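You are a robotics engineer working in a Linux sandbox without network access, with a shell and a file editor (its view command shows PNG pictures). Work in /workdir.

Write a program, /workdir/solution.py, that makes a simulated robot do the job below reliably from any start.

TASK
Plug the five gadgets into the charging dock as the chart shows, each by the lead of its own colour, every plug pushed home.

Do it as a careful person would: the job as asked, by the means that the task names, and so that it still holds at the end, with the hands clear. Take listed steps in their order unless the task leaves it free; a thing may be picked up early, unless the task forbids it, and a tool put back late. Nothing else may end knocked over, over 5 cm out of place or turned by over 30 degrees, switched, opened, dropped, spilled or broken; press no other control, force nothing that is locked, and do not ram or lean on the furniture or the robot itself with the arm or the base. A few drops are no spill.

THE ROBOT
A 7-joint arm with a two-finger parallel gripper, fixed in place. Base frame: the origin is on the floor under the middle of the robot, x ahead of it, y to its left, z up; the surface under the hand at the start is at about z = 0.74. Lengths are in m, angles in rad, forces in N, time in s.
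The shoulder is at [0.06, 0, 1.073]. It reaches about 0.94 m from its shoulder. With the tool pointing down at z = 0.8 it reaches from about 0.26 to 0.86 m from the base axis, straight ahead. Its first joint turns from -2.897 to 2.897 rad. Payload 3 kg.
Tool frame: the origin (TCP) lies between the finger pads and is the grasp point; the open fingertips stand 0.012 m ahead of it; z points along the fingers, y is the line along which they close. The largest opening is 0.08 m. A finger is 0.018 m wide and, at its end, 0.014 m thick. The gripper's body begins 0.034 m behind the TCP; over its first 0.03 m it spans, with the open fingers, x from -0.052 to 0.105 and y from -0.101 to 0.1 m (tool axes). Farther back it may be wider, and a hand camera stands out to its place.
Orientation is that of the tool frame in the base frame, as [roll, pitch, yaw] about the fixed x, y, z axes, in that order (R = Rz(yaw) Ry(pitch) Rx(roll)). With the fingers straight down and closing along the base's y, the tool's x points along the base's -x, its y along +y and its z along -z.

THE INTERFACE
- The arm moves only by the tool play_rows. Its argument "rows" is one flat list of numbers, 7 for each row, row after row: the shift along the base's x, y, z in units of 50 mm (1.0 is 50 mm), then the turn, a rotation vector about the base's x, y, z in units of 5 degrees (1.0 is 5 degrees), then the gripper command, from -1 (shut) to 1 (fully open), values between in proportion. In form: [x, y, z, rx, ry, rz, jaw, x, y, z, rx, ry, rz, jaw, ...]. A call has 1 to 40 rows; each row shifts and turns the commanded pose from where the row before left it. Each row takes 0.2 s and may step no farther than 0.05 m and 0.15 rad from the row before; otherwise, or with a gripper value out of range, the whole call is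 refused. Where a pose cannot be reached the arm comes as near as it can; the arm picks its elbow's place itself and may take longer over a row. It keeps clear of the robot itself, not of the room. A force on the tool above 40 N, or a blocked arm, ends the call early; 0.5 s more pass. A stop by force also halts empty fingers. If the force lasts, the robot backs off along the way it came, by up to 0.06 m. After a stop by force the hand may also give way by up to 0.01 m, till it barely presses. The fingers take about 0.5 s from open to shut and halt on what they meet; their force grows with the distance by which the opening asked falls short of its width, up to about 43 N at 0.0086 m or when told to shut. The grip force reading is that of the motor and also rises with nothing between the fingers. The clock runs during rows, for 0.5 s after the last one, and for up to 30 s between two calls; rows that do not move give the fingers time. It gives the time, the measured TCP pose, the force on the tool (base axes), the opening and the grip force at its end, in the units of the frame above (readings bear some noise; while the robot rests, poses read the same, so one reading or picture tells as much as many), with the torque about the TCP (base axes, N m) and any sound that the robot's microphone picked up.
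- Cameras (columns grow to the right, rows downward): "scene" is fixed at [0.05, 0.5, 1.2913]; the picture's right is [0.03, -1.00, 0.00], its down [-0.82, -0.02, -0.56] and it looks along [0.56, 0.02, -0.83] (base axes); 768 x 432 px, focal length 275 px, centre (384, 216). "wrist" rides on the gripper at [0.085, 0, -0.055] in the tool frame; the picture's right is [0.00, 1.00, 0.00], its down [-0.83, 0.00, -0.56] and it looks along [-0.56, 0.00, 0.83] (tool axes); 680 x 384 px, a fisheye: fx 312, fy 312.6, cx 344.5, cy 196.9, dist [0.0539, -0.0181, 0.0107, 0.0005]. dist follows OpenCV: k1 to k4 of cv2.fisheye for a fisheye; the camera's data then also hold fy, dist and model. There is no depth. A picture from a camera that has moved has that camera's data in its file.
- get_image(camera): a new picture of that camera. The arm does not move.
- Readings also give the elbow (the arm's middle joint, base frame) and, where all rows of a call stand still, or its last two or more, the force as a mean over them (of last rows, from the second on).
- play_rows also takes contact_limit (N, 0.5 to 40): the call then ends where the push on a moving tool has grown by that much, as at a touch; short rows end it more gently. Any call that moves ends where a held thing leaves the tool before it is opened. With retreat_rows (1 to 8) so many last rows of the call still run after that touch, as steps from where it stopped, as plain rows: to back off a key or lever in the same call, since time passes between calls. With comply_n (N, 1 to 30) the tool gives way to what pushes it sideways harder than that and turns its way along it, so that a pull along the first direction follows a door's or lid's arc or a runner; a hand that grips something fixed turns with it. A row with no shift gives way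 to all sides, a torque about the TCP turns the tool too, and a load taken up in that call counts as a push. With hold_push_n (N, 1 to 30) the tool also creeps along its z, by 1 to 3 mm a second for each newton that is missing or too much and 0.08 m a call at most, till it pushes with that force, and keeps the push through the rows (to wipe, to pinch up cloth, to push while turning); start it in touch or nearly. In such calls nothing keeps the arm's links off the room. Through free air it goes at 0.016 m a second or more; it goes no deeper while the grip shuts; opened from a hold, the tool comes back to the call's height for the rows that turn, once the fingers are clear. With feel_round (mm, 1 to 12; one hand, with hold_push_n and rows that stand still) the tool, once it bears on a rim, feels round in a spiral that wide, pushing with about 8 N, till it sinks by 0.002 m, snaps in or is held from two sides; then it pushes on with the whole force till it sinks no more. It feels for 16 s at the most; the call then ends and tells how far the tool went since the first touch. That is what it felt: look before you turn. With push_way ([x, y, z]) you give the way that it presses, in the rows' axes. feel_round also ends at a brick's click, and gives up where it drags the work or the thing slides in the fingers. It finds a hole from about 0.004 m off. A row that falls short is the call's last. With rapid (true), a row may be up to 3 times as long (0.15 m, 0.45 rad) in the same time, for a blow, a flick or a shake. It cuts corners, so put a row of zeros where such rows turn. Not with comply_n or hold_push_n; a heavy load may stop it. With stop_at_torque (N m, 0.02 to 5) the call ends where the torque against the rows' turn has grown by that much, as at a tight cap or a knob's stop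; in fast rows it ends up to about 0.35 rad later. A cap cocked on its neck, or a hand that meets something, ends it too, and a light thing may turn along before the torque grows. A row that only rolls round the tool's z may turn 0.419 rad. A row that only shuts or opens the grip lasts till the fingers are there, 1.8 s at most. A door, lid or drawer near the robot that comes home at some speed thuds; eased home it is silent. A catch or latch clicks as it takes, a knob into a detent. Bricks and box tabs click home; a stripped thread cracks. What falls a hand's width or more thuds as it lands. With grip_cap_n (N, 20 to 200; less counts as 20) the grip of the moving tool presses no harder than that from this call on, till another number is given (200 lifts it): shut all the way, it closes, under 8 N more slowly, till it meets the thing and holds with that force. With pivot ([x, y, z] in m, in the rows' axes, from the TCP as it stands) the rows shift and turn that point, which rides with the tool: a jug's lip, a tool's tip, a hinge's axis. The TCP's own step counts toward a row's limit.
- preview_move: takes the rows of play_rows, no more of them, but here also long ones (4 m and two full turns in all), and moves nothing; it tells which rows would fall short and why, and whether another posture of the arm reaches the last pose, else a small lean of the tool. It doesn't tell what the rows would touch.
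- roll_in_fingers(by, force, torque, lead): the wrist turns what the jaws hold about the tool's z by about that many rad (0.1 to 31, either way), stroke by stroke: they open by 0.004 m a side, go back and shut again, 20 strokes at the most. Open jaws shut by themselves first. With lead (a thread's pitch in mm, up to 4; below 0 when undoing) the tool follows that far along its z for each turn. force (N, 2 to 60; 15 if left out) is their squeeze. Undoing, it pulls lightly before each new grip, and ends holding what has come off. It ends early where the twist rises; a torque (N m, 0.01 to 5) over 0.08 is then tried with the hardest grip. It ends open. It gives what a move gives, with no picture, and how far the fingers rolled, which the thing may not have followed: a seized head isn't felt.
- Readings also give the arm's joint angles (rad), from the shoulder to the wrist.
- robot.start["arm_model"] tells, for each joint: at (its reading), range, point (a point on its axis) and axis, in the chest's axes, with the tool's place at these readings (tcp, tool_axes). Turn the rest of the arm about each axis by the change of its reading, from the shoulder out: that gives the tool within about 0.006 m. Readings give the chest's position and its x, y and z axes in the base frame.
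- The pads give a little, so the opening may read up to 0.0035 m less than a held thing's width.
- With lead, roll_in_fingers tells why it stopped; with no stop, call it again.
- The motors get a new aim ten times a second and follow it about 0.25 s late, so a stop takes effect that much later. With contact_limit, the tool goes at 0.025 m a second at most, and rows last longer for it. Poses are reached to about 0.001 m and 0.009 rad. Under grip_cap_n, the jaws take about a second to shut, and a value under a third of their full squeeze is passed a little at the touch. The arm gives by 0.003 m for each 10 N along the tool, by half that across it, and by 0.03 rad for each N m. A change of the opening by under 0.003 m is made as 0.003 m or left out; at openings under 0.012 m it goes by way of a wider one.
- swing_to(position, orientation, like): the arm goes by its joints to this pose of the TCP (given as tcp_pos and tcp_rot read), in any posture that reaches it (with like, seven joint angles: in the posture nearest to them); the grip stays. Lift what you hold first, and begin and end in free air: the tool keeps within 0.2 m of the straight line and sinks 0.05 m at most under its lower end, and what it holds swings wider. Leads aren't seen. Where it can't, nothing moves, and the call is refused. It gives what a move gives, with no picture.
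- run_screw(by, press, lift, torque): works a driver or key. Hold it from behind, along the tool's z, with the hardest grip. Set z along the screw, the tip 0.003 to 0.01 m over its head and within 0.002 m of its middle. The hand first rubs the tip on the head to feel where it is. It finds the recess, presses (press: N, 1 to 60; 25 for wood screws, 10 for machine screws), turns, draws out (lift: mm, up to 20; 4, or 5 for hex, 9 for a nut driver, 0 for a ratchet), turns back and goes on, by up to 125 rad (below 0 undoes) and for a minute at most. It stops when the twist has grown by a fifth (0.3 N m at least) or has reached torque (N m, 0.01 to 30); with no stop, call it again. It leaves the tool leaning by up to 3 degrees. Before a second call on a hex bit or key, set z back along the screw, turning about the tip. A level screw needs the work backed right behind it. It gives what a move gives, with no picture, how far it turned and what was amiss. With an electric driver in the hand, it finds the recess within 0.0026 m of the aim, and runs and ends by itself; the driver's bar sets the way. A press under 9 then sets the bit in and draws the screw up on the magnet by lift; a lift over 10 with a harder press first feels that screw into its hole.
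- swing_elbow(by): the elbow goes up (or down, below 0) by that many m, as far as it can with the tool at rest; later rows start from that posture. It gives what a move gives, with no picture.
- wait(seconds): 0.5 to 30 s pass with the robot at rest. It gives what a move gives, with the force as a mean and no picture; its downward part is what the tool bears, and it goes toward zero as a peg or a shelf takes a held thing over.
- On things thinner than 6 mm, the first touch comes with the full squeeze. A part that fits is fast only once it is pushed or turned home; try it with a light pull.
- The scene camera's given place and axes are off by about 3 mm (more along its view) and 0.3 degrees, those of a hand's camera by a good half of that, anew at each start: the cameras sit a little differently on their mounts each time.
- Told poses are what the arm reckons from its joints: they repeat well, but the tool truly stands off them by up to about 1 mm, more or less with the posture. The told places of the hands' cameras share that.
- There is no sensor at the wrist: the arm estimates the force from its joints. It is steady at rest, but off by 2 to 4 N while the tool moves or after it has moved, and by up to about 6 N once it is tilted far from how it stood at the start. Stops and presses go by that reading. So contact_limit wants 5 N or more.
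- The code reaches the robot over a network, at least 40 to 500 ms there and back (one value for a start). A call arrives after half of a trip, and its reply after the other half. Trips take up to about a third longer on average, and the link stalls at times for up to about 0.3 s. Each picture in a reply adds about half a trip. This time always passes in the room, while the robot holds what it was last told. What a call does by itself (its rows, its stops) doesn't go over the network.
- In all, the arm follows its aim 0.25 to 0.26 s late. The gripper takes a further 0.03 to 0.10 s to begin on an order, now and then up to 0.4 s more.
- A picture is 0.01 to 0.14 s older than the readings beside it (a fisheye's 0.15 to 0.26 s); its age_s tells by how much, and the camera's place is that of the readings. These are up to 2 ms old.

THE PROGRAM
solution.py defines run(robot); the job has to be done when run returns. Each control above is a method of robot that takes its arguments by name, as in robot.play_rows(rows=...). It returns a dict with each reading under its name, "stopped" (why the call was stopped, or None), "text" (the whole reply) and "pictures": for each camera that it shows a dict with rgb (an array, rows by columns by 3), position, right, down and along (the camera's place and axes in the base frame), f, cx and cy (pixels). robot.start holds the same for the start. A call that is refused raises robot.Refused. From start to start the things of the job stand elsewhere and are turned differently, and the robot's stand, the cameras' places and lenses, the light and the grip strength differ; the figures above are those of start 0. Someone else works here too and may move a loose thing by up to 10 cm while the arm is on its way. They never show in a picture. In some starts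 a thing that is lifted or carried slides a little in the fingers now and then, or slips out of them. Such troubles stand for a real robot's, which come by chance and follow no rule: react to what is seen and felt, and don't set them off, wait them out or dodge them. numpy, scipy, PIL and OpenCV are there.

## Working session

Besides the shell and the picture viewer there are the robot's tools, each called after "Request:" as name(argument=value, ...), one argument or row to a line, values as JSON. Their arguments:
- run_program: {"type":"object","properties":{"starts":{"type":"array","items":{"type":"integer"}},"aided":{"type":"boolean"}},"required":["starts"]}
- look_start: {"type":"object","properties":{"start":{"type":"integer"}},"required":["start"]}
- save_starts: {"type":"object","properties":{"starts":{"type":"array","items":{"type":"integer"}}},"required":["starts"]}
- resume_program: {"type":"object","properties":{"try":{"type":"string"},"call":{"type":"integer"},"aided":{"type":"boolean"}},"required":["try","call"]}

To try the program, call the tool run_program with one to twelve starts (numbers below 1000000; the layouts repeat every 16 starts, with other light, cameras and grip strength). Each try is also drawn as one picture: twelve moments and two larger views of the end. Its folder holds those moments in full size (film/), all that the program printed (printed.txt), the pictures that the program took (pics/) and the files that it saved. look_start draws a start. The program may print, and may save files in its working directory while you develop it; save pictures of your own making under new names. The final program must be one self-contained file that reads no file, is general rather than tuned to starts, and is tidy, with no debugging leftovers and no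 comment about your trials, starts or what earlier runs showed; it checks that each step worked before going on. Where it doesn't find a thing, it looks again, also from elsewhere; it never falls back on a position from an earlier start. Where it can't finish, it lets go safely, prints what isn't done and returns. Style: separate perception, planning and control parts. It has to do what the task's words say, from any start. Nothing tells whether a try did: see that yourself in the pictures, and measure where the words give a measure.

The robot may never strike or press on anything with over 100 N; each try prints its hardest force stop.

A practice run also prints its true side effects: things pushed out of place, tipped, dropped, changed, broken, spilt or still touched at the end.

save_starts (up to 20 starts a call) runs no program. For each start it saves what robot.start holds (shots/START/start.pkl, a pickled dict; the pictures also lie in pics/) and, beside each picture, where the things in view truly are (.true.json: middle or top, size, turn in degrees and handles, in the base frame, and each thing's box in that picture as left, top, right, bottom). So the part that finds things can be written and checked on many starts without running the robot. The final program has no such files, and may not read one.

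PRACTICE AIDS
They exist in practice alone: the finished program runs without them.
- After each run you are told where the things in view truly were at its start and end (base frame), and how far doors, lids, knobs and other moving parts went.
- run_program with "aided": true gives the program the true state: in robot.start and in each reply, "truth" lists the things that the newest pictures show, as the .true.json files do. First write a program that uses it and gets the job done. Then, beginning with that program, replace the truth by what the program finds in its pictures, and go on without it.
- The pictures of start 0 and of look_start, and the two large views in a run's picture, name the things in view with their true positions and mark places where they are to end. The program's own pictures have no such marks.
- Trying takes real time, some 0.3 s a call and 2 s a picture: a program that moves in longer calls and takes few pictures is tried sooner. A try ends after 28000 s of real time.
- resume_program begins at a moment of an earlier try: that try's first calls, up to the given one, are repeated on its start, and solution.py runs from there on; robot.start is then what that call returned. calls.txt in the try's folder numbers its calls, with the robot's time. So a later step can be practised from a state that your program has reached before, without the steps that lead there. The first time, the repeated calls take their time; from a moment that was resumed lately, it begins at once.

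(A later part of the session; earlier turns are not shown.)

```bash
cd /workdir; cat src/u_job.py
```

```text
# ======================================================================================================
# The job
# ======================================================================================================

# Places of the wrist camera (along, back, height in the dock's frame) with the hand's heading and lean.
SURVEY_VIEWS = ((-0.15, -0.03, 0.27, -65, 0), (-0.03, -0.03, 0.24, 0, 0), (0.17, 0, 0.29, 85, 0), (0, -0.07, 0.26, 0, -28))
SPARE_SURVEY_VIEWS = ((0.1, -0.05, 0.25, 10, -10), (-0.08, -0.1, 0.26, -10, -25), (0.04, -0.12, 0.3, 0, -30), (-0.1, 0, 0.3, -30, 0))
TABLE_VIEWS = ((0.15, -0.135, 0.33, 0, 15), (-0.15, -0.135, 0.33, 0, 15))
SPARE_TABLE_VIEWS = ((-0.28, -0.04, 0.33, -40, 20), (0, -0.05, 0.33, 0, 20), (0.28, -0.04, 0.33, 40, 20))
CHECK_VIEWS = ((-0.1, -0.17, 0.17, 0, -25), (0, -0.17, 0.19, 0, -22), (0.1, -0.17, 0.17, 0, -25))
LOOKOUTS = ((0.4, 0.4, 1.08), (0.5, 0.0, 1.08), (0.4, -0.35, 1.08))         # TCP places from which to look for the dock
TRIES = 12                      # setbacks after which a lead is given up
PATIENCE = 6                    # setbacks after which a lead that is half done no longer comes first


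class Job:
    """Finds out where things are, then puts in one plug after the other."""

    def __init__(self, robot):
        self.robot, self.arm = robot, Arm(robot)
        self.bench = self.chart = None
        self.failures, self.proud = collections.Counter(), []

    def do(self):
        try:
            self.survey()
            self.plug_in_all()
        except (Setback, self.robot.Refused) as setback:
            print("Stopped:", setback)
        self.stand_clear()
        self.report()

    # -- looking --------------------------------------------------------------------------------------

    def look_from(self, site, along, back, height, heading, lean):
        arm = self.arm
        goal = viewpoint(site.at(along, back, height), site.heading(heading), lean)
        arm.move(raised(arm.aim, max(0.0, site.table + 0.24 - arm.aim[0][2])))
        arm.set_jaws(0.08)
        arm.move(raised(goal, max(0.0, site.table + 0.24 - goal[0][2])), goal)
        return arm.look()

    def sightings(self):
        """Pictures in which to seek the dock: those of the start, and then new ones from elsewhere."""
        arm = self.arm
        yield [View(picture) for picture in self.robot.start["pictures"].values()]
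        for place in np.array(LOOKOUTS):
            arm.move(raised(arm.aim, max(0.0, place[2] - arm.aim[0][2])), (place, tool_axes(-place)))
            yield [arm.look(), View(self.robot.get_image(camera="scene")["pictures"]["scene"])]

    def go_to_the_dock(self):
        """Ends over the dock: its rough site and a view of it."""
        arm = self.arm
        for views in self.sightings():
            site, score = max((find_dock(view, (0.45, 0.2), 0.5) for view in views), key=lambda found: found[1])
            position, axes = viewpoint(site.at(0, -0.11, 0.29), site.heading(0), 0)
            if score < DOCK_MATCH or not arm.kinematics.reaches((position, axes)):
                continue
            arm.move(raised(arm.aim, max(0.0, position[2] + 0.04 - arm.position[2])))
            arm.move((np.array([position[0], position[1], arm.aim[0][2]]), axes))
            arm.straighten()
            view = self.look_from(site, 0, -0.11, 0.29, 0, 0)
            site, score = find_dock(view, site.origin, 0.1)
            note("dock", site.origin, score)
            if score > DOCK_MATCH:
                return site, view
        raise Setback("the dock was not found")

    def survey(self):
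        """Finds the dock, the gadgets' sockets and what the chart says."""
        site, view = self.go_to_the_dock()
        views = [view] + [self.look_from(site, *place) for place in SURVEY_VIEWS[:-1]]
        for place in SURVEY_VIEWS[-1:] + SPARE_SURVEY_VIEWS:
            views.append(self.look_from(site, *place))
            site, self.arm.lens, agreeing = calibrate(views, site)
            sockets = {colour: find_socket(views, site, colour) for colour in COLOURS}
            self.bench = Bench(site, {colour: socket for colour, socket in sockets.items() if socket})
            self.chart = next(filter(None, (read_chart(view, self.bench) for view in views[4:])), None)
            note("survey", agreeing, self.chart, {c: s and np.round(site.local(s.place) * 1000, 1).tolist() for c, s in sockets.items()})
            if agreeing >= 12 and self.chart and all(sockets.values()):
                return
        if agreeing < 6 or not self.chart:
            raise Setback("the dock's slots or the chart could not be made out")

    def look_over(self, places):
        """Views from these places, beginning at the nearer end."""
        site = self.bench.site
        places = min(places, places[::-1], key=lambda way: np.linalg.norm(site.at(*way[0][:3]) - self.arm.position))
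        views = [self.look_from(site, *places[0])]
        self.arm.straighten()
        return views + [self.look_from(site, *place) for place in places[1:]]

    # -- choosing -------------------------------------------------------------------------------------

    def ends(self, colour):
        """The two sockets that the lead of this colour has to join."""
        return Socket(self.bench.site.slot(self.chart[colour]), WIDE), self.bench.sockets[colour]

    def open_ends(self, colour):
        return [socket for socket in self.ends(colour) if not self.bench.is_taken(socket)]

    def leads_to_do(self):
        """The leads still worth trying; low gadgets come first, so that the hand has room at them."""
        colours = sorted(self.bench.sockets, key=lambda colour: self.bench.sockets[colour].place[2])
        return [colour for colour in colours if self.open_ends(colour) and self.failures[colour] < TRIES]

    def next_plug(self, views):
        """The colour and the pose of the plug to take next, or None.

        A lead that is half done comes first; its plug is None if it is not seen. Then comes one that lies on top, in the open."""
        room, kinematics, options = Room(self.bench, clutter(views, self.bench)), self.arm.kinematics, []
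        for rank, colour in enumerate(self.leads_to_do()):
            ends, failures = self.open_ends(colour), self.failures[colour]
            found = find_plugs(views, self.bench, colour, [end.shape for end in ends])
            plug = found.get(ends[0].shape)
            if len(ends) == 1 and failures < PATIENCE:
                return colour, plug
            if plug:
                cramped = Grasp.of(plug, TAKE_LEAN).trouble(room, kinematics, 3) is None
                cost = 1.5 * crossings_over(views, self.bench, colour, plug) + cramped + 0.4 * failures + 0.01 * rank
                options.append((cost, colour, plug))
        return min(options, key=lambda option: option[0])[1:] if options else None

    # -- doing ----------------------------------------------------------------------------------------

    def plug_in_next(self):
        views = self.look_over(TABLE_VIEWS)
        choice = self.next_plug(views)
        if choice is None or choice[1] is None:
            views += self.look_over(SPARE_TABLE_VIEWS)
            choice = self.next_plug(views)
        if choice is None:
            self.failures.update(self.leads_to_do() * 3)
            return
        colour, plug = choice
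        note("next", colour, plug)
        wide, small = self.ends(colour)
        socket = small if plug and plug.shape != WIDE else wide
        try:
            try:
                self.put_in(views, colour, socket, plug)
            except OutOfReach:
                self.put_in(views, colour, wide, None)
        except Setback as setback:
            self.failures[colour] += 1
            if isinstance(setback, Missed) and not self.bench.is_taken(small):
                self.find_gadget_again(colour)

    def handling(self, views, colour, socket):
        other = next(end for end in self.ends(colour) if end.shape != socket.shape)
        anchor = other.place if self.bench.is_taken(other) else None
        return Handling(self.arm, self.bench, views, colour, socket, anchor, self.failures[colour])

    def put_in(self, views, colour, socket, plug):
        """Puts in this plug; without one, the lead is laid out anew."""
        if plug is None:
            if self.bench.is_taken(self.bench.sockets[colour]):
                raise Setback("the wide plug is not found or cannot be taken")
            self.failures[colour] += 1
        self.handling(views, colour, socket).plug_in(plug)
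        self.bench.seated.append(socket)

    def find_gadget_again(self, colour):
        socket = find_socket(self.look_over(SURVEY_VIEWS), self.bench.site, colour)
        note("again", colour, socket and socket.place - self.bench.sockets[colour].place)
        if socket:
            self.bench.sockets[colour] = replace(self.bench.sockets[colour], place=socket.place)

    def check_seats(self):
        """Looks at the plugs that were put in, presses on those that stand proud, and tells whether all were home."""
        views, all_home = self.look_over(CHECK_VIEWS), True
        self.proud = []
        for colour in self.bench.sockets:
            for socket in filter(self.bench.is_taken, self.ends(colour)):
                seat = seat_of(views, self.bench.site, colour, socket)
                all_home &= seat == "home"
                if seat == "gone":
                    self.bench.forget(socket)
                elif seat == "proud":
                    self.proud.append((colour, socket))
        return all_home, views

    def plug_in_all(self):
        for last_round in (False, False, True):
            while self.leads_to_do():
                self.plug_in_next()
            all_home, views = self.check_seats()
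            if all_home or last_round:
                return
            for colour, socket in self.proud:
                with contextlib.suppress(Setback):
                    self.handling(views, colour, socket).press_again()

    def stand_clear(self):
        arm = self.arm
        arm.move(raised(arm.aim, max(0.0, TABLE_Z + 0.27 - arm.aim[0][2])))

    def report(self):
        for colour in COLOURS:
            if not self.chart or colour not in self.bench.sockets:
                print(f"Not done: the {colour} lead, as its sockets were not found.")
                continue
            for end in self.open_ends(colour):
                print(f"Not done: the {'wide' if end.shape == WIDE else 'small'} {colour} plug is not in its socket.")
        for colour, end in self.proud:
            print(f"Not done: the {'wide' if end.shape == WIDE else 'small'} {colour} plug does not look pushed home.")


def run(robot):
    Job(robot).do()
```

```bash
cd /workdir; cat src/a_head.py src/b_cam.py
```

```text
"""Plug five gadgets into a charging dock, each by the lead of its own colour, as a chart shows.

A plug lies flat but has to go in upright. So each one is picked up with a leaning hand, stood on its
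tip on the table and turned in the fingers till it points almost along them, and then tapped into its
socket and pushed home. The wide plug of a lead goes first, then the small one.

Parts: geometry and models of the things, perception, planning, control, and the job itself.
"""
import collections
import contextlib
import functools
import itertools
from dataclasses import dataclass, field, replace

import cv2
import numpy as np
from scipy.optimize import least_squares
from scipy.spatial.transform import Rotation

# ======================================================================================================
# Geometry and models
# ======================================================================================================

UP = np.array([0.0, 0.0, 1.0])
TABLE_Z = 0.74                                  # as told for the robot; measured later on

# The dock, from the middle of its third slot: along the row of slots, toward the back, up.
SLOT_PITCH = 0.034
DOCK_HEIGHT = 0.0336
DOCK_TOP = (-0.088, 0.088, -0.034, 0.020)
DIGIT_ROW = -0.021

# Room taken by the fixed things, as a low and a high corner in the dock's frame, from the table up.
DOCK_BOX = np.array([[-0.089, -0.035, 0.0], [0.115, 0.021, 0.034]])
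DOCK_PLATE = np.array([[-0.097, -0.043, 0.0], [0.115, 0.056, 0.009]])
RACK_BOX = np.array([[-0.205, 0.052, 0.0], [0.205, 0.106, 0.042]])
CHART_FOOT = np.array([[-0.3, 0.12, 0.0], [0.3, 0.5, 0.09]])
CHART_TOP = np.array([[-0.3, 0.21, 0.0], [0.3, 0.5, 0.27]])

# Shares of red, green and blue in a colour, once the dock's top is made grey.
COLOURS = {"red": (0.60, 0.205, 0.195), "green": (0.235, 0.455, 0.31), "blue": (0.18, 0.295, 0.525),
           "pink": (0.417, 0.264, 0.319), "yellow": (0.477, 0.395, 0.128)}
BRIGHTNESS = {"red": 0.39, "green": 0.45, "blue": 0.4, "pink": 0.9, "yellow": 0.8}
GLOSS = 0.15                                    # the most white that a glint is taken to add
BACKGROUNDS = ((0.43, 0.337, 0.233), (0.333, 0.333, 0.334), (0.475, 0.31, 0.215), (0.30, 0.33, 0.37),
               (0.39, 0.32, 0.29))


def prism(back, front, width, thickness, radius):
    """Points that span a bar along x whose long edges are rounded."""
    angles = np.radians([0, 45, 90])
    corner = np.column_stack([width / 2 - radius * (1 - np.cos(angles)), thickness / 2 - radius * (1 - np.sin(angles))])
    return np.array([[x, sy * y, sz * z] for x in (back, front) for y, z in corner for sy in (-1, 1) for sz in (-1, 1)])


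@dataclass(frozen=True)
class Shape:
    """A kind of plug. Its own axes: x toward the tip, y across its width, z through its thickness."""
    length: float
    width: float
    thickness: float
    tip: float
    tip_width: float
    tip_thickness: float
    rounding: float

    @property
    def hole(self):
        return self.tip_width + 0.001, self.tip_thickness + 0.001

    @property
    def diagonal(self):
        return np.hypot(self.width - 2 * self.rounding, self.thickness - 2 * self.rounding) + 2 * self.rounding

    def parts(self):
        end = self.length / 2
        return (prism(-end, end, self.width, self.thickness, self.rounding),
                prism(-end - BOOT, -end, 0.0056, 0.0056, 0.0028),
                prism(end, end + self.tip, self.tip_width, self.tip_thickness, min(self.rounding, self.tip_thickness / 2)))


WIDE = Shape(0.0255, 0.016, 0.0086, 0.012, 0.012, 0.0045, 0.0012)
SMALL_FLAT = Shape(0.0235, 0.012, 0.008, 0.007, 0.0083, 0.0026, 0.0012)
SMALL_ROUND = Shape(0.0235, 0.010, 0.010, 0.0103, 0.004, 0.004, 0.005)
CORD = Shape(0.018, 0.0035, 0.0035, 0.0, 0.0035, 0.0035, 0.00175)      # a piece of cord, to be taken like a plug
LEAD_LENGTH = 0.38
BOOT = 0.0085                                   # the sleeve between a plug's body and its cord
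HOLD_BEHIND = 0.009                             # how far behind its middle a plug is held


def unit(v):
    v = np.asarray(v, float)
    return v / np.linalg.norm(v)


def level(v):
    """The horizontal direction of v."""
    return unit([v[0], v[1], 0.0])


def turn(rotvec):
    return Rotation.from_rotvec(rotvec).as_matrix()


def turn_between(r_from, r_to):
    return Rotation.from_matrix(r_to @ r_from.T).as_rotvec()


def tool_axes(heading, lean=0.0):
    """Tool axes with x toward heading and the fingers down, swung toward heading by lean (degrees)."""
    h, t = level(heading), np.radians(lean)
    x, z = h * np.cos(t) + UP * np.sin(t), h * np.sin(t) - UP * np.cos(t)
    return np.column_stack([x, np.cross(z, x), z])


def tool_lean(axes):
    return np.degrees(np.arctan2(axes[2, 0], -axes[2, 2]))


@dataclass
class Site:
    """The dock's frame: origin in its third slot, 'along' from slot 1 to 5, 'back' toward the gadgets."""
    origin: np.ndarray
    yaw: float

    @property
    def along(self):
        return np.array([np.cos(self.yaw), np.sin(self.yaw), 0.0])

    @property
    def back(self):
        return np.cross(UP, self.along)

    @property
    def table(self):
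        return self.origin[2] - DOCK_HEIGHT

    def at(self, along, back, height):
        """A point by its place in this frame and its height over the table."""
        return self.origin + along * self.along + back * self.back + (height - DOCK_HEIGHT) * UP

    def local(self, points):
        return (np.asarray(points) - self.at(0, 0, 0)) @ np.column_stack([self.along, self.back, UP])

    def heading(self, degrees):
        """A horizontal direction: 0 is to the front, 90 along the slots, -90 the other way."""
        a = np.radians(degrees)
        return np.sin(a) * self.along - np.cos(a) * self.back

    def slot(self, number):
        return self.at((number - 3) * SLOT_PITCH, 0, DOCK_HEIGHT)


@dataclass
class Socket:
    """The middle of a hole's mouth, and the plug that it takes."""
    place: np.ndarray
    shape: Shape


@dataclass
class Plug:
    """The middle of a plug's body and its axes: x toward the tip, y across its width or, on edge, its thickness."""
    shape: Shape
    centre: np.ndarray
    axes: np.ndarray
    on_edge: bool = False
    misfit: float = 0.0

    @property
    def axis(self):
        return self.axes[:, 0]

    @property
    def across(self):
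        return self.shape.thickness if self.on_edge else self.shape.width

    @property
    def height(self):
        return self.shape.width if self.on_edge else self.shape.thickness

    @property
    def tip(self):
        return self.centre + (self.shape.length / 2 + self.shape.tip) * self.axis

    @property
    def hold(self):
        """The point of its axis by which it is held."""
        return self.centre - HOLD_BEHIND * self.axis

    @property
    def bottom(self):
        """The height of its lowest corner."""
        return np.vstack(self.parts())[:, 2].min()

    @property
    def pitch(self):
        return np.arcsin(self.axis[2])

    def parts(self):
        """The corners of the body, the boot and the metal tip."""
        return [(part[:, [0, 2, 1]] if self.on_edge else part) @ self.axes.T + self.centre for part in self.shape.parts]

    def carried(self, position, axes):
        """From the tool's frame to the room, with the tool at this pose."""
        return replace(self, centre=position + axes @ self.centre, axes=axes @ self.axes)

    def seen_from(self, position, axes):
        """From the room to the frame of the tool at this pose."""
        return replace(self, centre=(self.centre - position) @ axes, axes=axes.T @ self.axes)


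@dataclass
class Bench:
    """What is known of the fixed things: the dock, the gadgets' sockets, and the plugs that are home."""
    site: Site
    sockets: dict = field(default_factory=dict)
    seated: list = field(default_factory=list)

    def is_taken(self, socket):
        return any(np.linalg.norm(socket.place - seated.place) < 0.005 for seated in self.seated)

    def without(self, socket):
        return replace(self, seated=[s for s in self.seated if np.linalg.norm(socket.place - s.place) > 0.005])

    def forget(self, socket):
        self.seated = self.without(socket).seated

    def _box(self, socket, along, back, low, high):
        """A box is a low and a high corner in the dock's frame."""
        return self.site.local(socket.place) + np.array([[-along, -back, low], [along, back, high]])

    def gadget_boxes(self):
        return [self._box(s, 0.036, 0.017, self.site.table - s.place[2], 0.0) for s in self.sockets.values()]

    def seated_boxes(self):
        bodies = [self._box(s, s.shape.width / 2, s.shape.thickness / 2, 0.0, s.shape.length) for s in self.seated]
        return bodies + [self._box(s, 0.0028, 0.0028, s.shape.length, s.shape.length + BOOT) for s in self.seated]

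    def boxes(self):
        return [DOCK_BOX, DOCK_PLATE, RACK_BOX, CHART_FOOT, CHART_TOP] + self.gadget_boxes() + self.seated_boxes()

    def coloured_things(self):
        """The corners of the things that bear the leads' colours but are no loose plugs."""
        return [np.array([self.site.at(*corner) for corner in itertools.product(*(box + [[-0.003], [0.003]]).T)])
                for box in self.gadget_boxes() + self.seated_boxes()]


# ======================================================================================================
# Perception
# ======================================================================================================

@dataclass
class Lens:
    """What is learnt about the wrist camera: its offset and turn on its mount, and what white looks like."""
    mount: np.ndarray = field(default_factory=lambda: np.zeros(6))
    white: np.ndarray = field(default_factory=lambda: np.full(3, 200.0))


def disc(size):
    return cv2.getStructuringElement(cv2.MORPH_ELLIPSE, (size, size))


def shares_of(image):
    lifted = image + np.float32(0.012)
    return lifted / lifted.sum(2, keepdims=True)


def local_mean(image, weight):
    """For each pixel, the weighted mean colour of its nearer surroundings."""
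    stack = np.dstack([image * weight[..., None], weight]).astype(np.float32)
    blurred = cv2.GaussianBlur(stack, (0, 0), 1.5) + 0.02 * cv2.GaussianBlur(stack, (0, 0), 4)
    return blurred[..., :3] / (blurred[..., 3:] + 1e-9)


class View:
    """A picture with its camera."""

    def __init__(self, picture, lens=None):
        self.rgb = np.ascontiguousarray(picture["rgb"])
        u, _, vt = np.linalg.svd(np.array([picture["right"], picture["down"], picture["along"]], float))
        self.told_place, self.told_axes = np.array(picture["position"], float), u @ vt
        self.focal = np.array([picture["f"], picture.get("fy", picture["f"])], float)
        self.middle = np.array([picture["cx"], picture["cy"]], float)
        self.dist = np.array(picture["dist"], float) if picture.get("model") == "fisheye" else None
        self.use(lens or Lens())

    def use(self, lens):
        self.lens, self.maps = lens, {}
        self.place = self.told_place + lens.mount[:3] @ self.told_axes
        self.axes = turn(lens.mount[3:]) @ self.told_axes

    def _bend(self, angle):
        a2, k = angle * angle, self.dist
        return 1 + a2 * (k[0] + a2 * (k[1] + a2 * (k[2] + a2 * k[3])))

    def project(self, points):
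        q = (np.asarray(points, float) - self.place) @ self.axes.T
        if self.dist is None:
            return q[..., :2] / np.maximum(q[..., 2:], 1e-6) * self.focal + self.middle
        r = np.hypot(q[..., 0], q[..., 1])
        angle = np.arctan2(r, q[..., 2])
        return q[..., :2] * (angle * self._bend(angle) / np.maximum(r, 1e-12))[..., None] * self.focal + self.middle

    def ray(self, pixels):
        m = (np.asarray(pixels, float) - self.middle) / self.focal
        r = np.hypot(m[..., 0], m[..., 1])
        angle = np.arctan(r)
        if self.dist is not None:
            for _ in range(12):
                angle = r / self._bend(angle)
        q = np.concatenate([m * (np.sin(angle) / np.maximum(r, 1e-12))[..., None], np.cos(angle)[..., None]], -1)
        return q @ self.axes

    def on_plane(self, pixels, point, normal=UP):
        ray = self.ray(pixels)
        return self.place + ray * (((point - self.place) @ normal) / (ray @ normal))[..., None]

    def shows(self, points, margin=4):
        p = self.project(points)
        h, w = self.rgb.shape[:2]
        return (p[..., 0] > margin) & (p[..., 0] < w - 1 - margin) & (p[..., 1] > margin) & (p[..., 1] < h - 1 - margin)

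    def sample(self, image, points):
        """The image at a two-dimensional array of points in the room; zero outside the picture."""
        p = self.project(points).astype(np.float32)
        return cv2.remap(image, p[..., 0], p[..., 1], cv2.INTER_LINEAR)

    def _balanced(self):
        if "balanced" not in self.maps:
            smooth = cv2.GaussianBlur(self.rgb.astype(np.float32), (0, 0), 0.7)
            self.maps["balanced"] = smooth / self.lens.white.astype(np.float32)
        return self.maps["balanced"]

    @property
    def light(self):
        """Brightness; the dock's top is about 1."""
        if "light" not in self.maps:
            self.maps["light"] = self._balanced().mean(2)
        return self.maps["light"]

    def colour(self, name):
        """How much each pixel is of this colour rather than of any other or of the room, 0 to 1."""
        if name not in self.maps:
            gloss = np.clip(self.light - 0.7 * BRIGHTNESS[name], 0, GLOSS)
            shares = shares_of(np.maximum(self._balanced() - gloss[..., None], 0))
            own, result = np.array(COLOURS[name]), np.ones(self.rgb.shape[:2], np.float32)
            for other in [c for n, c in COLOURS.items() if n != name] + list(BACKGROUNDS):
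                step = (own - other) / ((own - other) @ (own - other))
                result = np.minimum(result, shares @ step.astype(np.float32) - np.float32(step @ other))
            lit = np.clip(self.light / BRIGHTNESS[name] / 0.12 - 1, 0, 1)
            self.maps[name] = np.clip((result - 0.5) * 1.7 + 0.5, 0, 1) * lit
        return self.maps[name]

    def cover(self, name):
        """The share of each pixel that things of this colour cover: edges are unmixed from what lies either side."""
        if ("cover", name) not in self.maps:
            image, rough = self.rgb.astype(np.float32), self.colour(name)
            body = (rough > 0.5).astype(np.uint8)
            core, near = cv2.erode(body, disc(3)), cv2.dilate(body, disc(5))
            inner = local_mean(image, cv2.erode(body, disc(5)) + 0.02 * core + 0.0005 * body)
            outer = local_mean(image, 1.0 - near)
            ii, oo, io, pi, po = ((a * b).sum(2) for a, b in ((inner, inner), (outer, outer), (inner, outer), (image, inner), (image, outer)))
            own, other = np.maximum(pi * oo - po * io, 0), np.maximum(po * ii - pi * io, 0)
            share = own / (own + other + 1e-3)
            self.maps["cover", name] = np.where(cv2.erode(body, disc(5)), 1, share * near).astype(np.float32)
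        return self.maps["cover", name]

    def thin(self, name):
        """Where a line of this colour runs that is too thin to show its colour in full."""
        if ("thin", name) not in self.maps:
            own, around = (shares_of(image) for image in (self._balanced(), cv2.medianBlur(self.rgb, 13) / self.lens.white))
            ways = [np.array(colour) - around for colour in COLOURS.values()]
            sizes = np.array([np.linalg.norm(way, axis=2) + 1e-6 for way in ways])
            gone = np.array([((own - around) * way).sum(2) for way in ways]) / sizes
            for k, colour in enumerate(COLOURS):
                plain = (gone[k] > 0.3 * sizes[k]) & (sizes[k] > 0.08) & (self.light > 0.25 * BRIGHTNESS[colour])
                self.maps["thin", colour] = plain & (gone[k] > 0.9 * np.linalg.norm(own - around, axis=2))
        return self.maps["thin", name]

    def covered_by(self, things):
        """The pixels of these convex things, each given by its corners."""
        mask = np.zeros(self.rgb.shape[:2], np.uint8)
        for corners in things:
            points = np.vstack([corners, (corners[:, None] + corners[None]).reshape(-1, 3) / 2])
            cv2.fillConvexPoly(mask, cv2.convexHull(np.round(self.project(points)).astype(np.int32)), 1)
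        return mask > 0


def sheet(centre, right, up, half_width, half_height, step):
    """A grid of points on a plane, laid out like a picture of it."""
    nx, ny = int(round(half_width / step)), int(round(half_height / step))
    x, y = np.meshgrid(np.arange(-nx, nx + 1) * step, np.arange(ny, -ny - 1, -1) * step)
    return centre + x[..., None] * right + y[..., None] * up


def meeting_point(views, pixels):
    """Where the rays through these pixels meet, and by how much the worst of them misses."""
    across = [np.eye(3) - np.outer(r, r) for r in (v.ray(p) for v, p in zip(views, pixels))]
    point = np.linalg.lstsq(sum(across), sum(a @ v.place for a, v in zip(across, views)), rcond=None)[0]
    return point, max(np.linalg.norm(a @ (point - v.place)) for a, v in zip(across, views))
```

```bash
cd /workdir; cat src/n_room.py src/o_plan.py
```

```text
# The hand in the tool's axes: palm, the box behind it, camera and wrist, each by a low and a high corner.
HAND = np.array([[[-0.032, -0.101, -0.11], [0.032, 0.101, -0.034]], [[-0.052, -0.045, -0.13], [0.0, 0.045, -0.045]],
                 [[0.03, -0.025, -0.11], [0.106, 0.025, -0.048]], [[-0.05, -0.05, -0.26], [0.05, 0.05, -0.11]]])
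HAND_CORNERS = np.array([corner for box in HAND for corner in itertools.product(*box.T)])
WRIST_CAMERA = np.array([0.085, 0.0, -0.055])
FINGER = ((-0.005, 0.012, 0.0146), (-0.013, -0.005, 0.021), (-0.034, -0.013, 0.0265))       # from, to, thickness
FINGER_ENDS = np.array([[-0.009, 0.0, 0.012], [0.009, 0.0, 0.012]])


@functools.cache
def finger_boxes(opening):
    """Both fingers, each in three pieces, for they grow thicker toward the palm."""
    return np.array([np.sort([[-0.009, side * opening / 2, back], [0.009, side * (opening / 2 + thickness), front]], axis=0)
                     for back, front, thickness in FINGER for side in (1, -1)])


def box_distance(points, boxes):
    """How far each point is from the nearest of these boxes; negative inside."""
    beyond = np.abs(points[:, None] - boxes.mean(1)) - (boxes[:, 1] - boxes[:, 0]) / 2
    return (np.linalg.norm(np.maximum(beyond, 0), axis=2) + np.minimum(beyond.max(2), 0)).min(1)


def box_surface(box):
    """Points on the top and the sides of a box."""
    step = 0.007 if np.prod(box[1] - box[0]) < 0.002 else 0.03
    points = np.stack(np.meshgrid(*[np.linspace(a, b, int((b - a) / step) + 2) for a, b in box.T]), -1).reshape(-1, 3)
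    return points[(points == box[1]).any(1) | (points == box[0])[:, :2].any(1)]


class Room:
    """What the hand has to keep off: the fixed things, the table, and if it can, the leads that lie about."""

    def __init__(self, bench, loose=np.zeros((0, 3))):
        self.site, self.loose, self.boxes = bench.site, loose, np.array(bench.boxes())
        surface = np.vstack([box_surface(box) for box in self.boxes])
        self.fixed = self.site.at(0, 0, 0) + surface @ np.array([self.site.along, self.site.back, UP])

    def clearance(self, pose, opening):
        """The hand's distance from the fixed things and, fingers apart, from the table."""
        position, axes = pose
        near = self.fixed[np.linalg.norm(self.fixed - (position - 0.1 * axes[:, 2]), axis=1) < 0.19]
        gaps = box_distance((near - position) @ axes, np.vstack([HAND, finger_boxes(opening)]))
        return min(gaps.min(initial=1.0), (position[2] + HAND_CORNERS @ axes[2]).min() - self.site.table)

    def plug_clearance(self, plug):
        return box_distance(self.site.local(np.vstack(plug.parts())), self.boxes).min()

    def in_the_way(self, pose, boxes, margin):
        """How many points of the leads lie within a margin of these boxes of the tool."""
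        position, axes = pose
        near = self.loose[np.linalg.norm(self.loose - position, axis=1) < 0.16]
        return int((box_distance((near - position) @ axes, boxes) < margin).sum())

    def overlook(self, place, radius):
        """Forgets the bits of lead round a place: they are what is being taken."""
        self.loose = self.loose[np.linalg.norm(self.loose - place, axis=1) > radius]

    def renew(self, place, radius, loose):
        """Replaces the bits of lead round a place by those of a closer look."""
        self.overlook(place, radius)
        self.loose = np.vstack([self.loose, loose[np.linalg.norm(loose - place, axis=1) < radius]])

    def crowding(self, place, radius):
        return int((np.linalg.norm((self.loose - place)[:, :2], axis=1) < radius).sum())


def viewpoint(place, heading, lean):
    """The tool's pose that puts the wrist camera at this place. It looks straight down at a lean of 34."""
    axes = tool_axes(heading, lean)
    return place - axes @ WRIST_CAMERA, axes


def raised(pose, by):
    return pose[0] + by * UP, pose[1]


def plan_route(room, kinematics, start, goal, opening, lowest, held=None):
    """The corners of a way up, across and down, or None.

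    It runs as low as the room allows, with the TCP at least this high, and nearer to the robot where the arm is short."""
    for inward in (0.0, 0.05, 0.1):
        for height in room.site.table + np.arange(lowest, 0.4, 0.02):
            rise, fall = (raised((p - inward * level(p), axes), max(0.0, height - p[2])) for p, axes in (start, goal))
            across = kinematics.line(rise, fall, 0.02)
            slopes = kinematics.line(start, rise, 0.02) + kinematics.line(goal, fall, 0.02) if inward else []
            limit = min(0.008, *(room.clearance(pose, opening) for pose in ((start, goal) if inward else (rise, fall))))
            if limit <= 0 or any(room.clearance(pose, opening) < limit for pose in across + slopes):
                continue
            if held and not (all(room.plug_clearance(held.carried(*pose)) > 0.006 for pose in across + slopes)
                             and all(held.carried(*pose).tip[2] > room.site.table + 0.008 for pose in across)):
                continue
            if kinematics.reaches(rise, fall, *across[1::3]):
                return [rise, fall, goal]
            break
    return None


TAKE_LEAN = 46.0                # the hand's best lean over a lying plug; its back just clears the table
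PROP_ANGLE = 9.0                # how far from upright a plug stands when it is set on its tip
PROP_FORCE = 14.0               # how hard it is pressed on the table then
PRESS_LIFT = 0.003              # how far a plug stands out under the fingers, so that it can be pressed flat
FEEL_ANGLES = (-8.0, 50.0)      # how far from upright it is when its place in the fingers is felt for
PLAY = 0.004                    # between each finger and the plug, as the hand comes down round it
HOVER = 0.05                    # how far over a plug the hand stops to look
OVER_THE_CORDS = 0.19           # the height at which the hand passes over the leads that are plugged in
TETHER = 0.22                   # how far from its seated end a lead's other end is worked on


def hold_angle(grip):
    """How far a held plug points away from the fingers' direction, toward the camera, in degrees."""
    return np.degrees(np.arctan2(grip.axis[0], grip.axis[2]))


def rear_grip(shape, angle):
    """A plug that is held by its rear end, at this angle in the fingers."""
    axes = turn([0, np.radians(angle - 90), 0]) @ np.diag([1.0, -1.0, -1.0])
    return Plug(shape, np.array([-0.003, 0.0, 0.004]) + HOLD_BEHIND * axes[:, 0], axes)


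def fingers_at(place, heading, lean, floor):
    """The tool's pose with the fingers' lowest edge over a place, at the height of floor."""
    axes = tool_axes(heading, lean)
    lowest = FINGER_ENDS[0 if lean > 0 else 1] if abs(lean) > 5 else FINGER_ENDS.mean(0)
    return np.array([place[0], place[1], floor]) - axes @ lowest, axes


def fingers_round(plug, heading, lean, shift=0.0, lift=0.0):
    """The tool's pose with the fingers reaching to a lying plug's underside, at its hold or farther along."""
    place = plug.hold + shift * plug.axis
    return fingers_at(place, heading, lean, max(plug.bottom, place[2] - plug.height / 2) + 0.0003 + lift)


def upright_pose(grip, tip, heading, tilt=0.0):
    """The tool's pose that puts the held plug's tip at this place, tilted from upright toward heading."""
    axes = tool_axes(heading, tilt - hold_angle(grip))
    return tip - axes @ grip.tip, axes


def cheapest(options, extra_cost):
    """The option with the least whole cost, or None. Each comes with a first cost; extra_cost may give None to rule it out."""
    best = (np.inf, None)
    for cost, *option in sorted(options, key=lambda option: option[0]):
        if cost >= best[0]:
            break
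        extra = extra_cost(best[0] - cost, *option)
        if extra is not None and cost + extra < best[0]:
            best = (cost + extra, option)
    return best[1]


def varied(options, failures):
    """Options with their first costs shaken a little, so that a way that has failed is not taken over and over."""
    chance = np.random.default_rng(failures)
    return [(cost + chance.uniform(0, min(max(failures - 1, 0), 4)), *option) for cost, *option in options]


@dataclass
class Grasp:
    """A way to take a lying plug, or a piece of cord."""
    plug: Plug
    pose: tuple
    opening: float

    @classmethod
    def of(cls, plug, lean, twist=0, lift=0.0, shift=0.0):
        askew = np.radians(twist)
        opening = plug.shape.diagonal / abs(np.cos(askew)) + 0.018 * abs(np.tan(askew)) + 2 * PLAY
        return cls(plug, fingers_round(plug, turn(askew * UP) @ plug.axis, lean, shift, lift), opening)

    def trouble(self, room, kinematics, budget):
        """A cost for the leads that are in the hand's way. None if it is over the budget or the hand has no room."""
        under_fingers = room.in_the_way(self.pose, finger_boxes(self.opening + 0.002), 0.001)
        cost = min(30, under_fingers + room.in_the_way(self.pose, HAND, 0.001) / 4) / 2
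        if cost < budget and min(room.clearance(raised(self.pose, h), self.opening) for h in (0, 0.02, 0.05)) > 0.003 \
                and kinematics.reaches(self.pose, raised(self.pose, HOVER)):
            return cost
        return None


def plan_grasp(room, kinematics, plug, failures):
    """The best way to take a lying plug, or None.

    Best is the hand at its full lean, which lays the plug flat as it comes down. Taken more steeply, the plug has to be
    pressed flat afterwards; taken from its tip's side, it can only be laid elsewhere."""
    pitch, flat = np.degrees(plug.pitch), lying(plug.shape, plug.centre, plug.axis, plug.bottom, plug.on_edge)
    options = [(4.0 * (abs(pitch) > 8), flat, TAKE_LEAN)]
    for lean, twist, shift in itertools.product((25, 12, 0), (0, 15, -15, 30, -30), (0.0015, 0.007)):
        cost = 1.5 + abs(lean - pitch - 28) / 20 + abs(twist) / 12 + 300 * shift
        options.append((cost, plug, lean, twist, PRESS_LIFT, shift + 0.009 * (lean == 0)))
    for lean, twist, shift in itertools.product((0, 20, -20), (0, 20, -20, 40, -40, 180, 160, -160, 140, -140), (0.006, 0.012)):
        cost = 7 + abs(lean) / 20 + 100 * shift + min(abs(twist), 180 - abs(twist)) / 12 + (abs(twist) > 90)
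        options.append((cost, plug, lean, twist, PRESS_LIFT, shift))
    best = cheapest(varied(options, failures), lambda budget, *way: Grasp.of(*way).trouble(room, kinematics, budget))
    return best and Grasp.of(*best)


def plan_second_look(room, kinematics, plug, pose):
    """A pose near this one over a plug, with the hand leaning otherwise, so that the two views tell its height. Or None."""
    own = tool_lean(pose[1])
    for lean in sorted((0, 10, 20, 35, TAKE_LEAN), key=lambda lean: -abs(lean - own)):
        other = raised(fingers_round(plug, pose[1][:, 0], lean), HOVER)
        if abs(lean - own) > 19 and min(room.clearance(p, 0.05) for p in kinematics.line(pose, other)) > 0.004 and kinematics.reaches(other):
            return other
    return None


def plan_tow(room, kinematics, plug, cord, failures):
    """How to draw a plug into the open by its cord: the grasp on the cord and where to take it, or None."""
    site = room.site
    options = [(abs(distance - 0.06) / 0.03 + abs(lean) / 20 + abs(twist) / 180, piece, lean, twist, distance)
               for piece, distance in cord[1:] for lean in (0, 20) for twist in (0, 180)]
    best = cheapest(varied(options, failures), lambda budget, *way: Grasp.of(*way[:3]).trouble(room, kinematics, budget))
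    if best is None:
        return None
    grasp, distance, goals = Grasp.of(*best[:3]), best[3], []
    for along, back in itertools.product(np.arange(-0.26, 0.27, 0.02), (-0.15, -0.17, -0.19)):
        place = site.at(along, back, 0)
        to_plug = (plug.centre - place) * (1, 1, 0)
        towed = place + min(distance, np.linalg.norm(to_plug)) * unit(to_plug)
        pose = fingers_at(place, to_plug * np.sign(to_plug @ grasp.pose[1][:, 0]), 0, site.table + 0.014)
        goals.append((max(site.local(towed)[1], -0.11) / 0.01 + np.linalg.norm(to_plug) / 0.06, towed, pose))

    def extra_cost(budget, towed, pose):
        cost = room.crowding(towed, 0.03) / 40
        return cost if cost < budget and room.clearance(pose, 0.02) > 0.005 and kinematics.reaches(pose) else None

    goal = cheapest(goals, extra_cost)
    return goal and (grasp, goal[1])


def work_spots(room, near, heading, anchor):
    """Places and headings on the table's free front, each with a cost for its distance and its turn."""
    site, spots = room.site, []
    for along, back in itertools.product(np.arange(-0.24, 0.25, 0.02), (-0.09, -0.11, -0.13, -0.15, -0.17)):
        place = site.at(along, back, 0)
        if anchor is None or np.linalg.norm((place - anchor)[:2]) < TETHER:
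            for degrees in range(-75, 121, 15):
                turned = np.degrees(np.arccos(np.clip(site.heading(degrees) @ level(heading), -1, 1)))
                cost = np.linalg.norm((place - near)[:2]) / 0.04 + turned / 40 + abs(degrees) / 120
                spots.append((cost, place, site.heading(degrees)))
    return spots


def plan_flattening(room, kinematics, grip, pose, anchor):
    """Where to press a held plug flat on the table, with the hand at its full lean: the grasp that it ends in, or None."""
    def grasp(place, heading):
        return Grasp.of(lying(grip.shape, place, heading, room.site.table, grip.on_edge), TAKE_LEAN)

    def extra_cost(budget, place, heading):
        cost = room.crowding(place, 0.022) / 3
        trouble = grasp(place, heading).trouble(room, kinematics, budget - cost) if cost < budget else None
        return None if trouble is None else cost + trouble

    spot = cheapest(work_spots(room, grip.carried(*pose).centre, pose[1][:, 0], anchor), extra_cost)
    return spot and grasp(*spot)


def plan_prop(room, kinematics, grip, pose, anchor, turn_by):
    """Where to set a held plug on its tip, to turn it by so many degrees and to feel how it sits: place and heading, or None."""
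    def extra_cost(budget, place, heading):
        first = upright_pose(grip, place, heading, prop_tilt(turn_by))
        poses = [upright_pose(pivoted(grip, turn_by), place, heading, tilt) for tilt in FEEL_ANGLES]
        poses += [first, (first[0] + 0.022 * heading, first[1])]
        cost = room.crowding(place, 0.016) / 2 + sum(room.in_the_way(p, HAND, 0.002) for p in poses) / 16
        if cost < budget and min(room.clearance(raised(p, -0.001), grip.across) for p in poses) > 0.001 \
                and kinematics.reaches(*poses, raised(poses[0], 0.03)):
            return cost
        return None

    lowest = upright_pose(grip, np.zeros(3), room.site.back, prop_tilt(turn_by))
    if min(lowest[0][2] + HAND_CORNERS @ lowest[1][2]) < 0.002:
        return None
    return cheapest(work_spots(room, grip.carried(*pose).centre, pose[1][:, 0], anchor), extra_cost)


def prop_tilt(turn_by):
    """How far from upright a plug is set on its tip in order to be turned by so many degrees."""
    return np.clip(-turn_by / 2, -PROP_ANGLE, PROP_ANGLE)


def plan_put_down(room, kinematics, grip, pose, anchor, roll, failures):
    """Where to let go of a held plug so that it comes to lie in the open: the tool's pose, or None.

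    A plug on edge is rolled by some degrees, so that it falls flat."""
    plug, angle = grip.carried(*pose), hold_angle(grip)

    def release(place, heading):
        axes = turn(np.radians(roll) * heading) @ tool_axes(heading * np.sign(angle), np.clip(90 * np.sign(angle) - angle, -25, 40))
        lowest = min(min(np.vstack(grip.parts() + [FINGER_ENDS]) @ axes[2]), min(HAND_CORNERS @ axes[2]) - 0.004)
        return place - (axes @ grip.centre) * (1, 1, 0) + (0.002 - lowest) * UP, axes

    def extra_cost(budget, place, heading):
        pose = release(place, heading)
        cost = room.crowding(place, 0.035) / 5 + abs(room.site.local(place)[1] + 0.155) / 0.03
        if cost < budget and room.clearance(pose, 0.04) > 0.005 and kinematics.reaches(pose):
            again = Grasp.of(lying(grip.shape, place, heading, room.site.table), TAKE_LEAN)
            return cost + max(0.0, 0.028 - room.clearance(raised(again.pose, 0.02), 0.03)) / 0.004
        return None

    spot = cheapest(varied(work_spots(room, plug.centre, pose[1][:, 0] * np.sign(angle), anchor), failures), extra_cost)
    return spot and release(*spot)


def plan_laying(room, kinematics, grip, slot, failures):
    """Poses that let a lead down, hanging by its wide plug, so that its other end comes to lie in the open. Or None."""
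    site = room.site
    along = site.local(slot)[0]

    def way(aside, back):
        return [upright_pose(grip, site.at(along + aside, back, height), site.heading(0), 25) for height in (LEAD_LENGTH, LEAD_LENGTH - 0.12)]

    def extra_cost(budget, aside, back):
        cost = sum(room.crowding(site.at(along + aside * share, back * share, 0), 0.04) for share in (0.7, 0.45)) / 100
        return cost if cost < budget and kinematics.reaches(*way(aside, back)) else None

    options = [(abs(aside - 0.05) / 0.05 + (back + 0.245) / 0.02, aside, back)
               for aside in np.arange(-0.12, 0.121, 0.03) for back in (-0.245, -0.22, -0.19)]
    best = cheapest(varied(options, failures), extra_cost)
    return best and way(*best)


def plan_insertion(room, kinematics, grip, socket):
    """The heading with which the hand has most room to put the held plug into this socket, or None."""
    if grip.shape == SMALL_ROUND:
        choices = (0, -30, 30, -60, 60, -90, 90)
    else:
        choices = (-90, 90) if grip.on_edge else (0,)
    options = []
    for degrees in choices:
        heading = room.site.heading(degrees)
        home, over = (upright_pose(grip, socket.place + h * UP, heading) for h in (-grip.shape.tip, 0.03))
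        gap = room.clearance(home, grip.across)
        if gap > (0.001 if grip.shape == WIDE else 0.003) and kinematics.reaches(home, over):
            options.append((min(gap, 0.008) - abs(degrees) * 1e-5, degrees))
    return room.site.heading(max(options)[1]) if options else None


def plan_leaning_touch(room, kinematics, grip, place, heading):
    """The tool's pose with the held plug's tip at this place and leaning as far as there is room for, or None."""
    for tilt in (45, 35, 25):
        pose = upright_pose(grip, place, heading, tilt)
        if room.clearance(pose, grip.across) > 0.003 and kinematics.reaches(pose, raised(pose, 0.012)):
            return pose
    return None


def plan_regrip(room, kinematics, socket):
    """How to hold a plug that stands in this socket: the grip and the tool's pose, or None."""
    for angle in range(20, -1, -4):
        grip = rear_grip(socket.shape, angle)
        heading = plan_insertion(room, kinematics, grip, socket)
        if heading is not None:
            return grip, upright_pose(grip, socket.place - socket.shape.tip * UP, heading)
    return None


def best_hold_angle(room, kinematics, grip, socket, square):
    """The angle in the fingers that does for this socket with the least turning and some to spare, or None.

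    A plug that may be askew between the pads has to be turned by some degrees: that squares it."""
    @functools.cache
    def works(angle):
        return plan_insertion(room, kinematics, pivoted(grip, angle - now), socket) is not None

    now = hold_angle(grip)
    if square and works(now):
        return now
    for spare in (4, 2, 0):
        for angle in range(26, 1, -2):
            if abs(angle - now) > (2 if square else 7) and all(works(angle + off) for off in (0, spare, -spare)):
                return angle
    return None


class TapSearch:
    """Where a hole may be, after taps that missed it. Offsets are across and along the camera's line of sight."""

    def __init__(self, window, doubt):
        self.window = np.array(window)
        self.grid = np.stack(np.meshgrid(*[np.arange(-0.005, 0.00501, 0.0002)] * 2), -1)
        spread = (self.grid / doubt) ** 2
        self.belief = np.exp(-spread.sum(2) / 2) + 0.03 * np.exp(-spread.sum(2) / 12)

    def _finds(self, offset):
        return np.exp(-(((self.grid - offset) / self.window) ** 4).sum(2))

    def missed(self, offset):
        self.belief = self.belief * (1 - 0.85 * self._finds(offset))

    def next(self):
        chance = cv2.filter2D(self.belief, -1, self._finds(np.zeros(2)), borderType=cv2.BORDER_CONSTANT)
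        return self.grid[np.unravel_index(chance.argmax(), chance.shape)]
```

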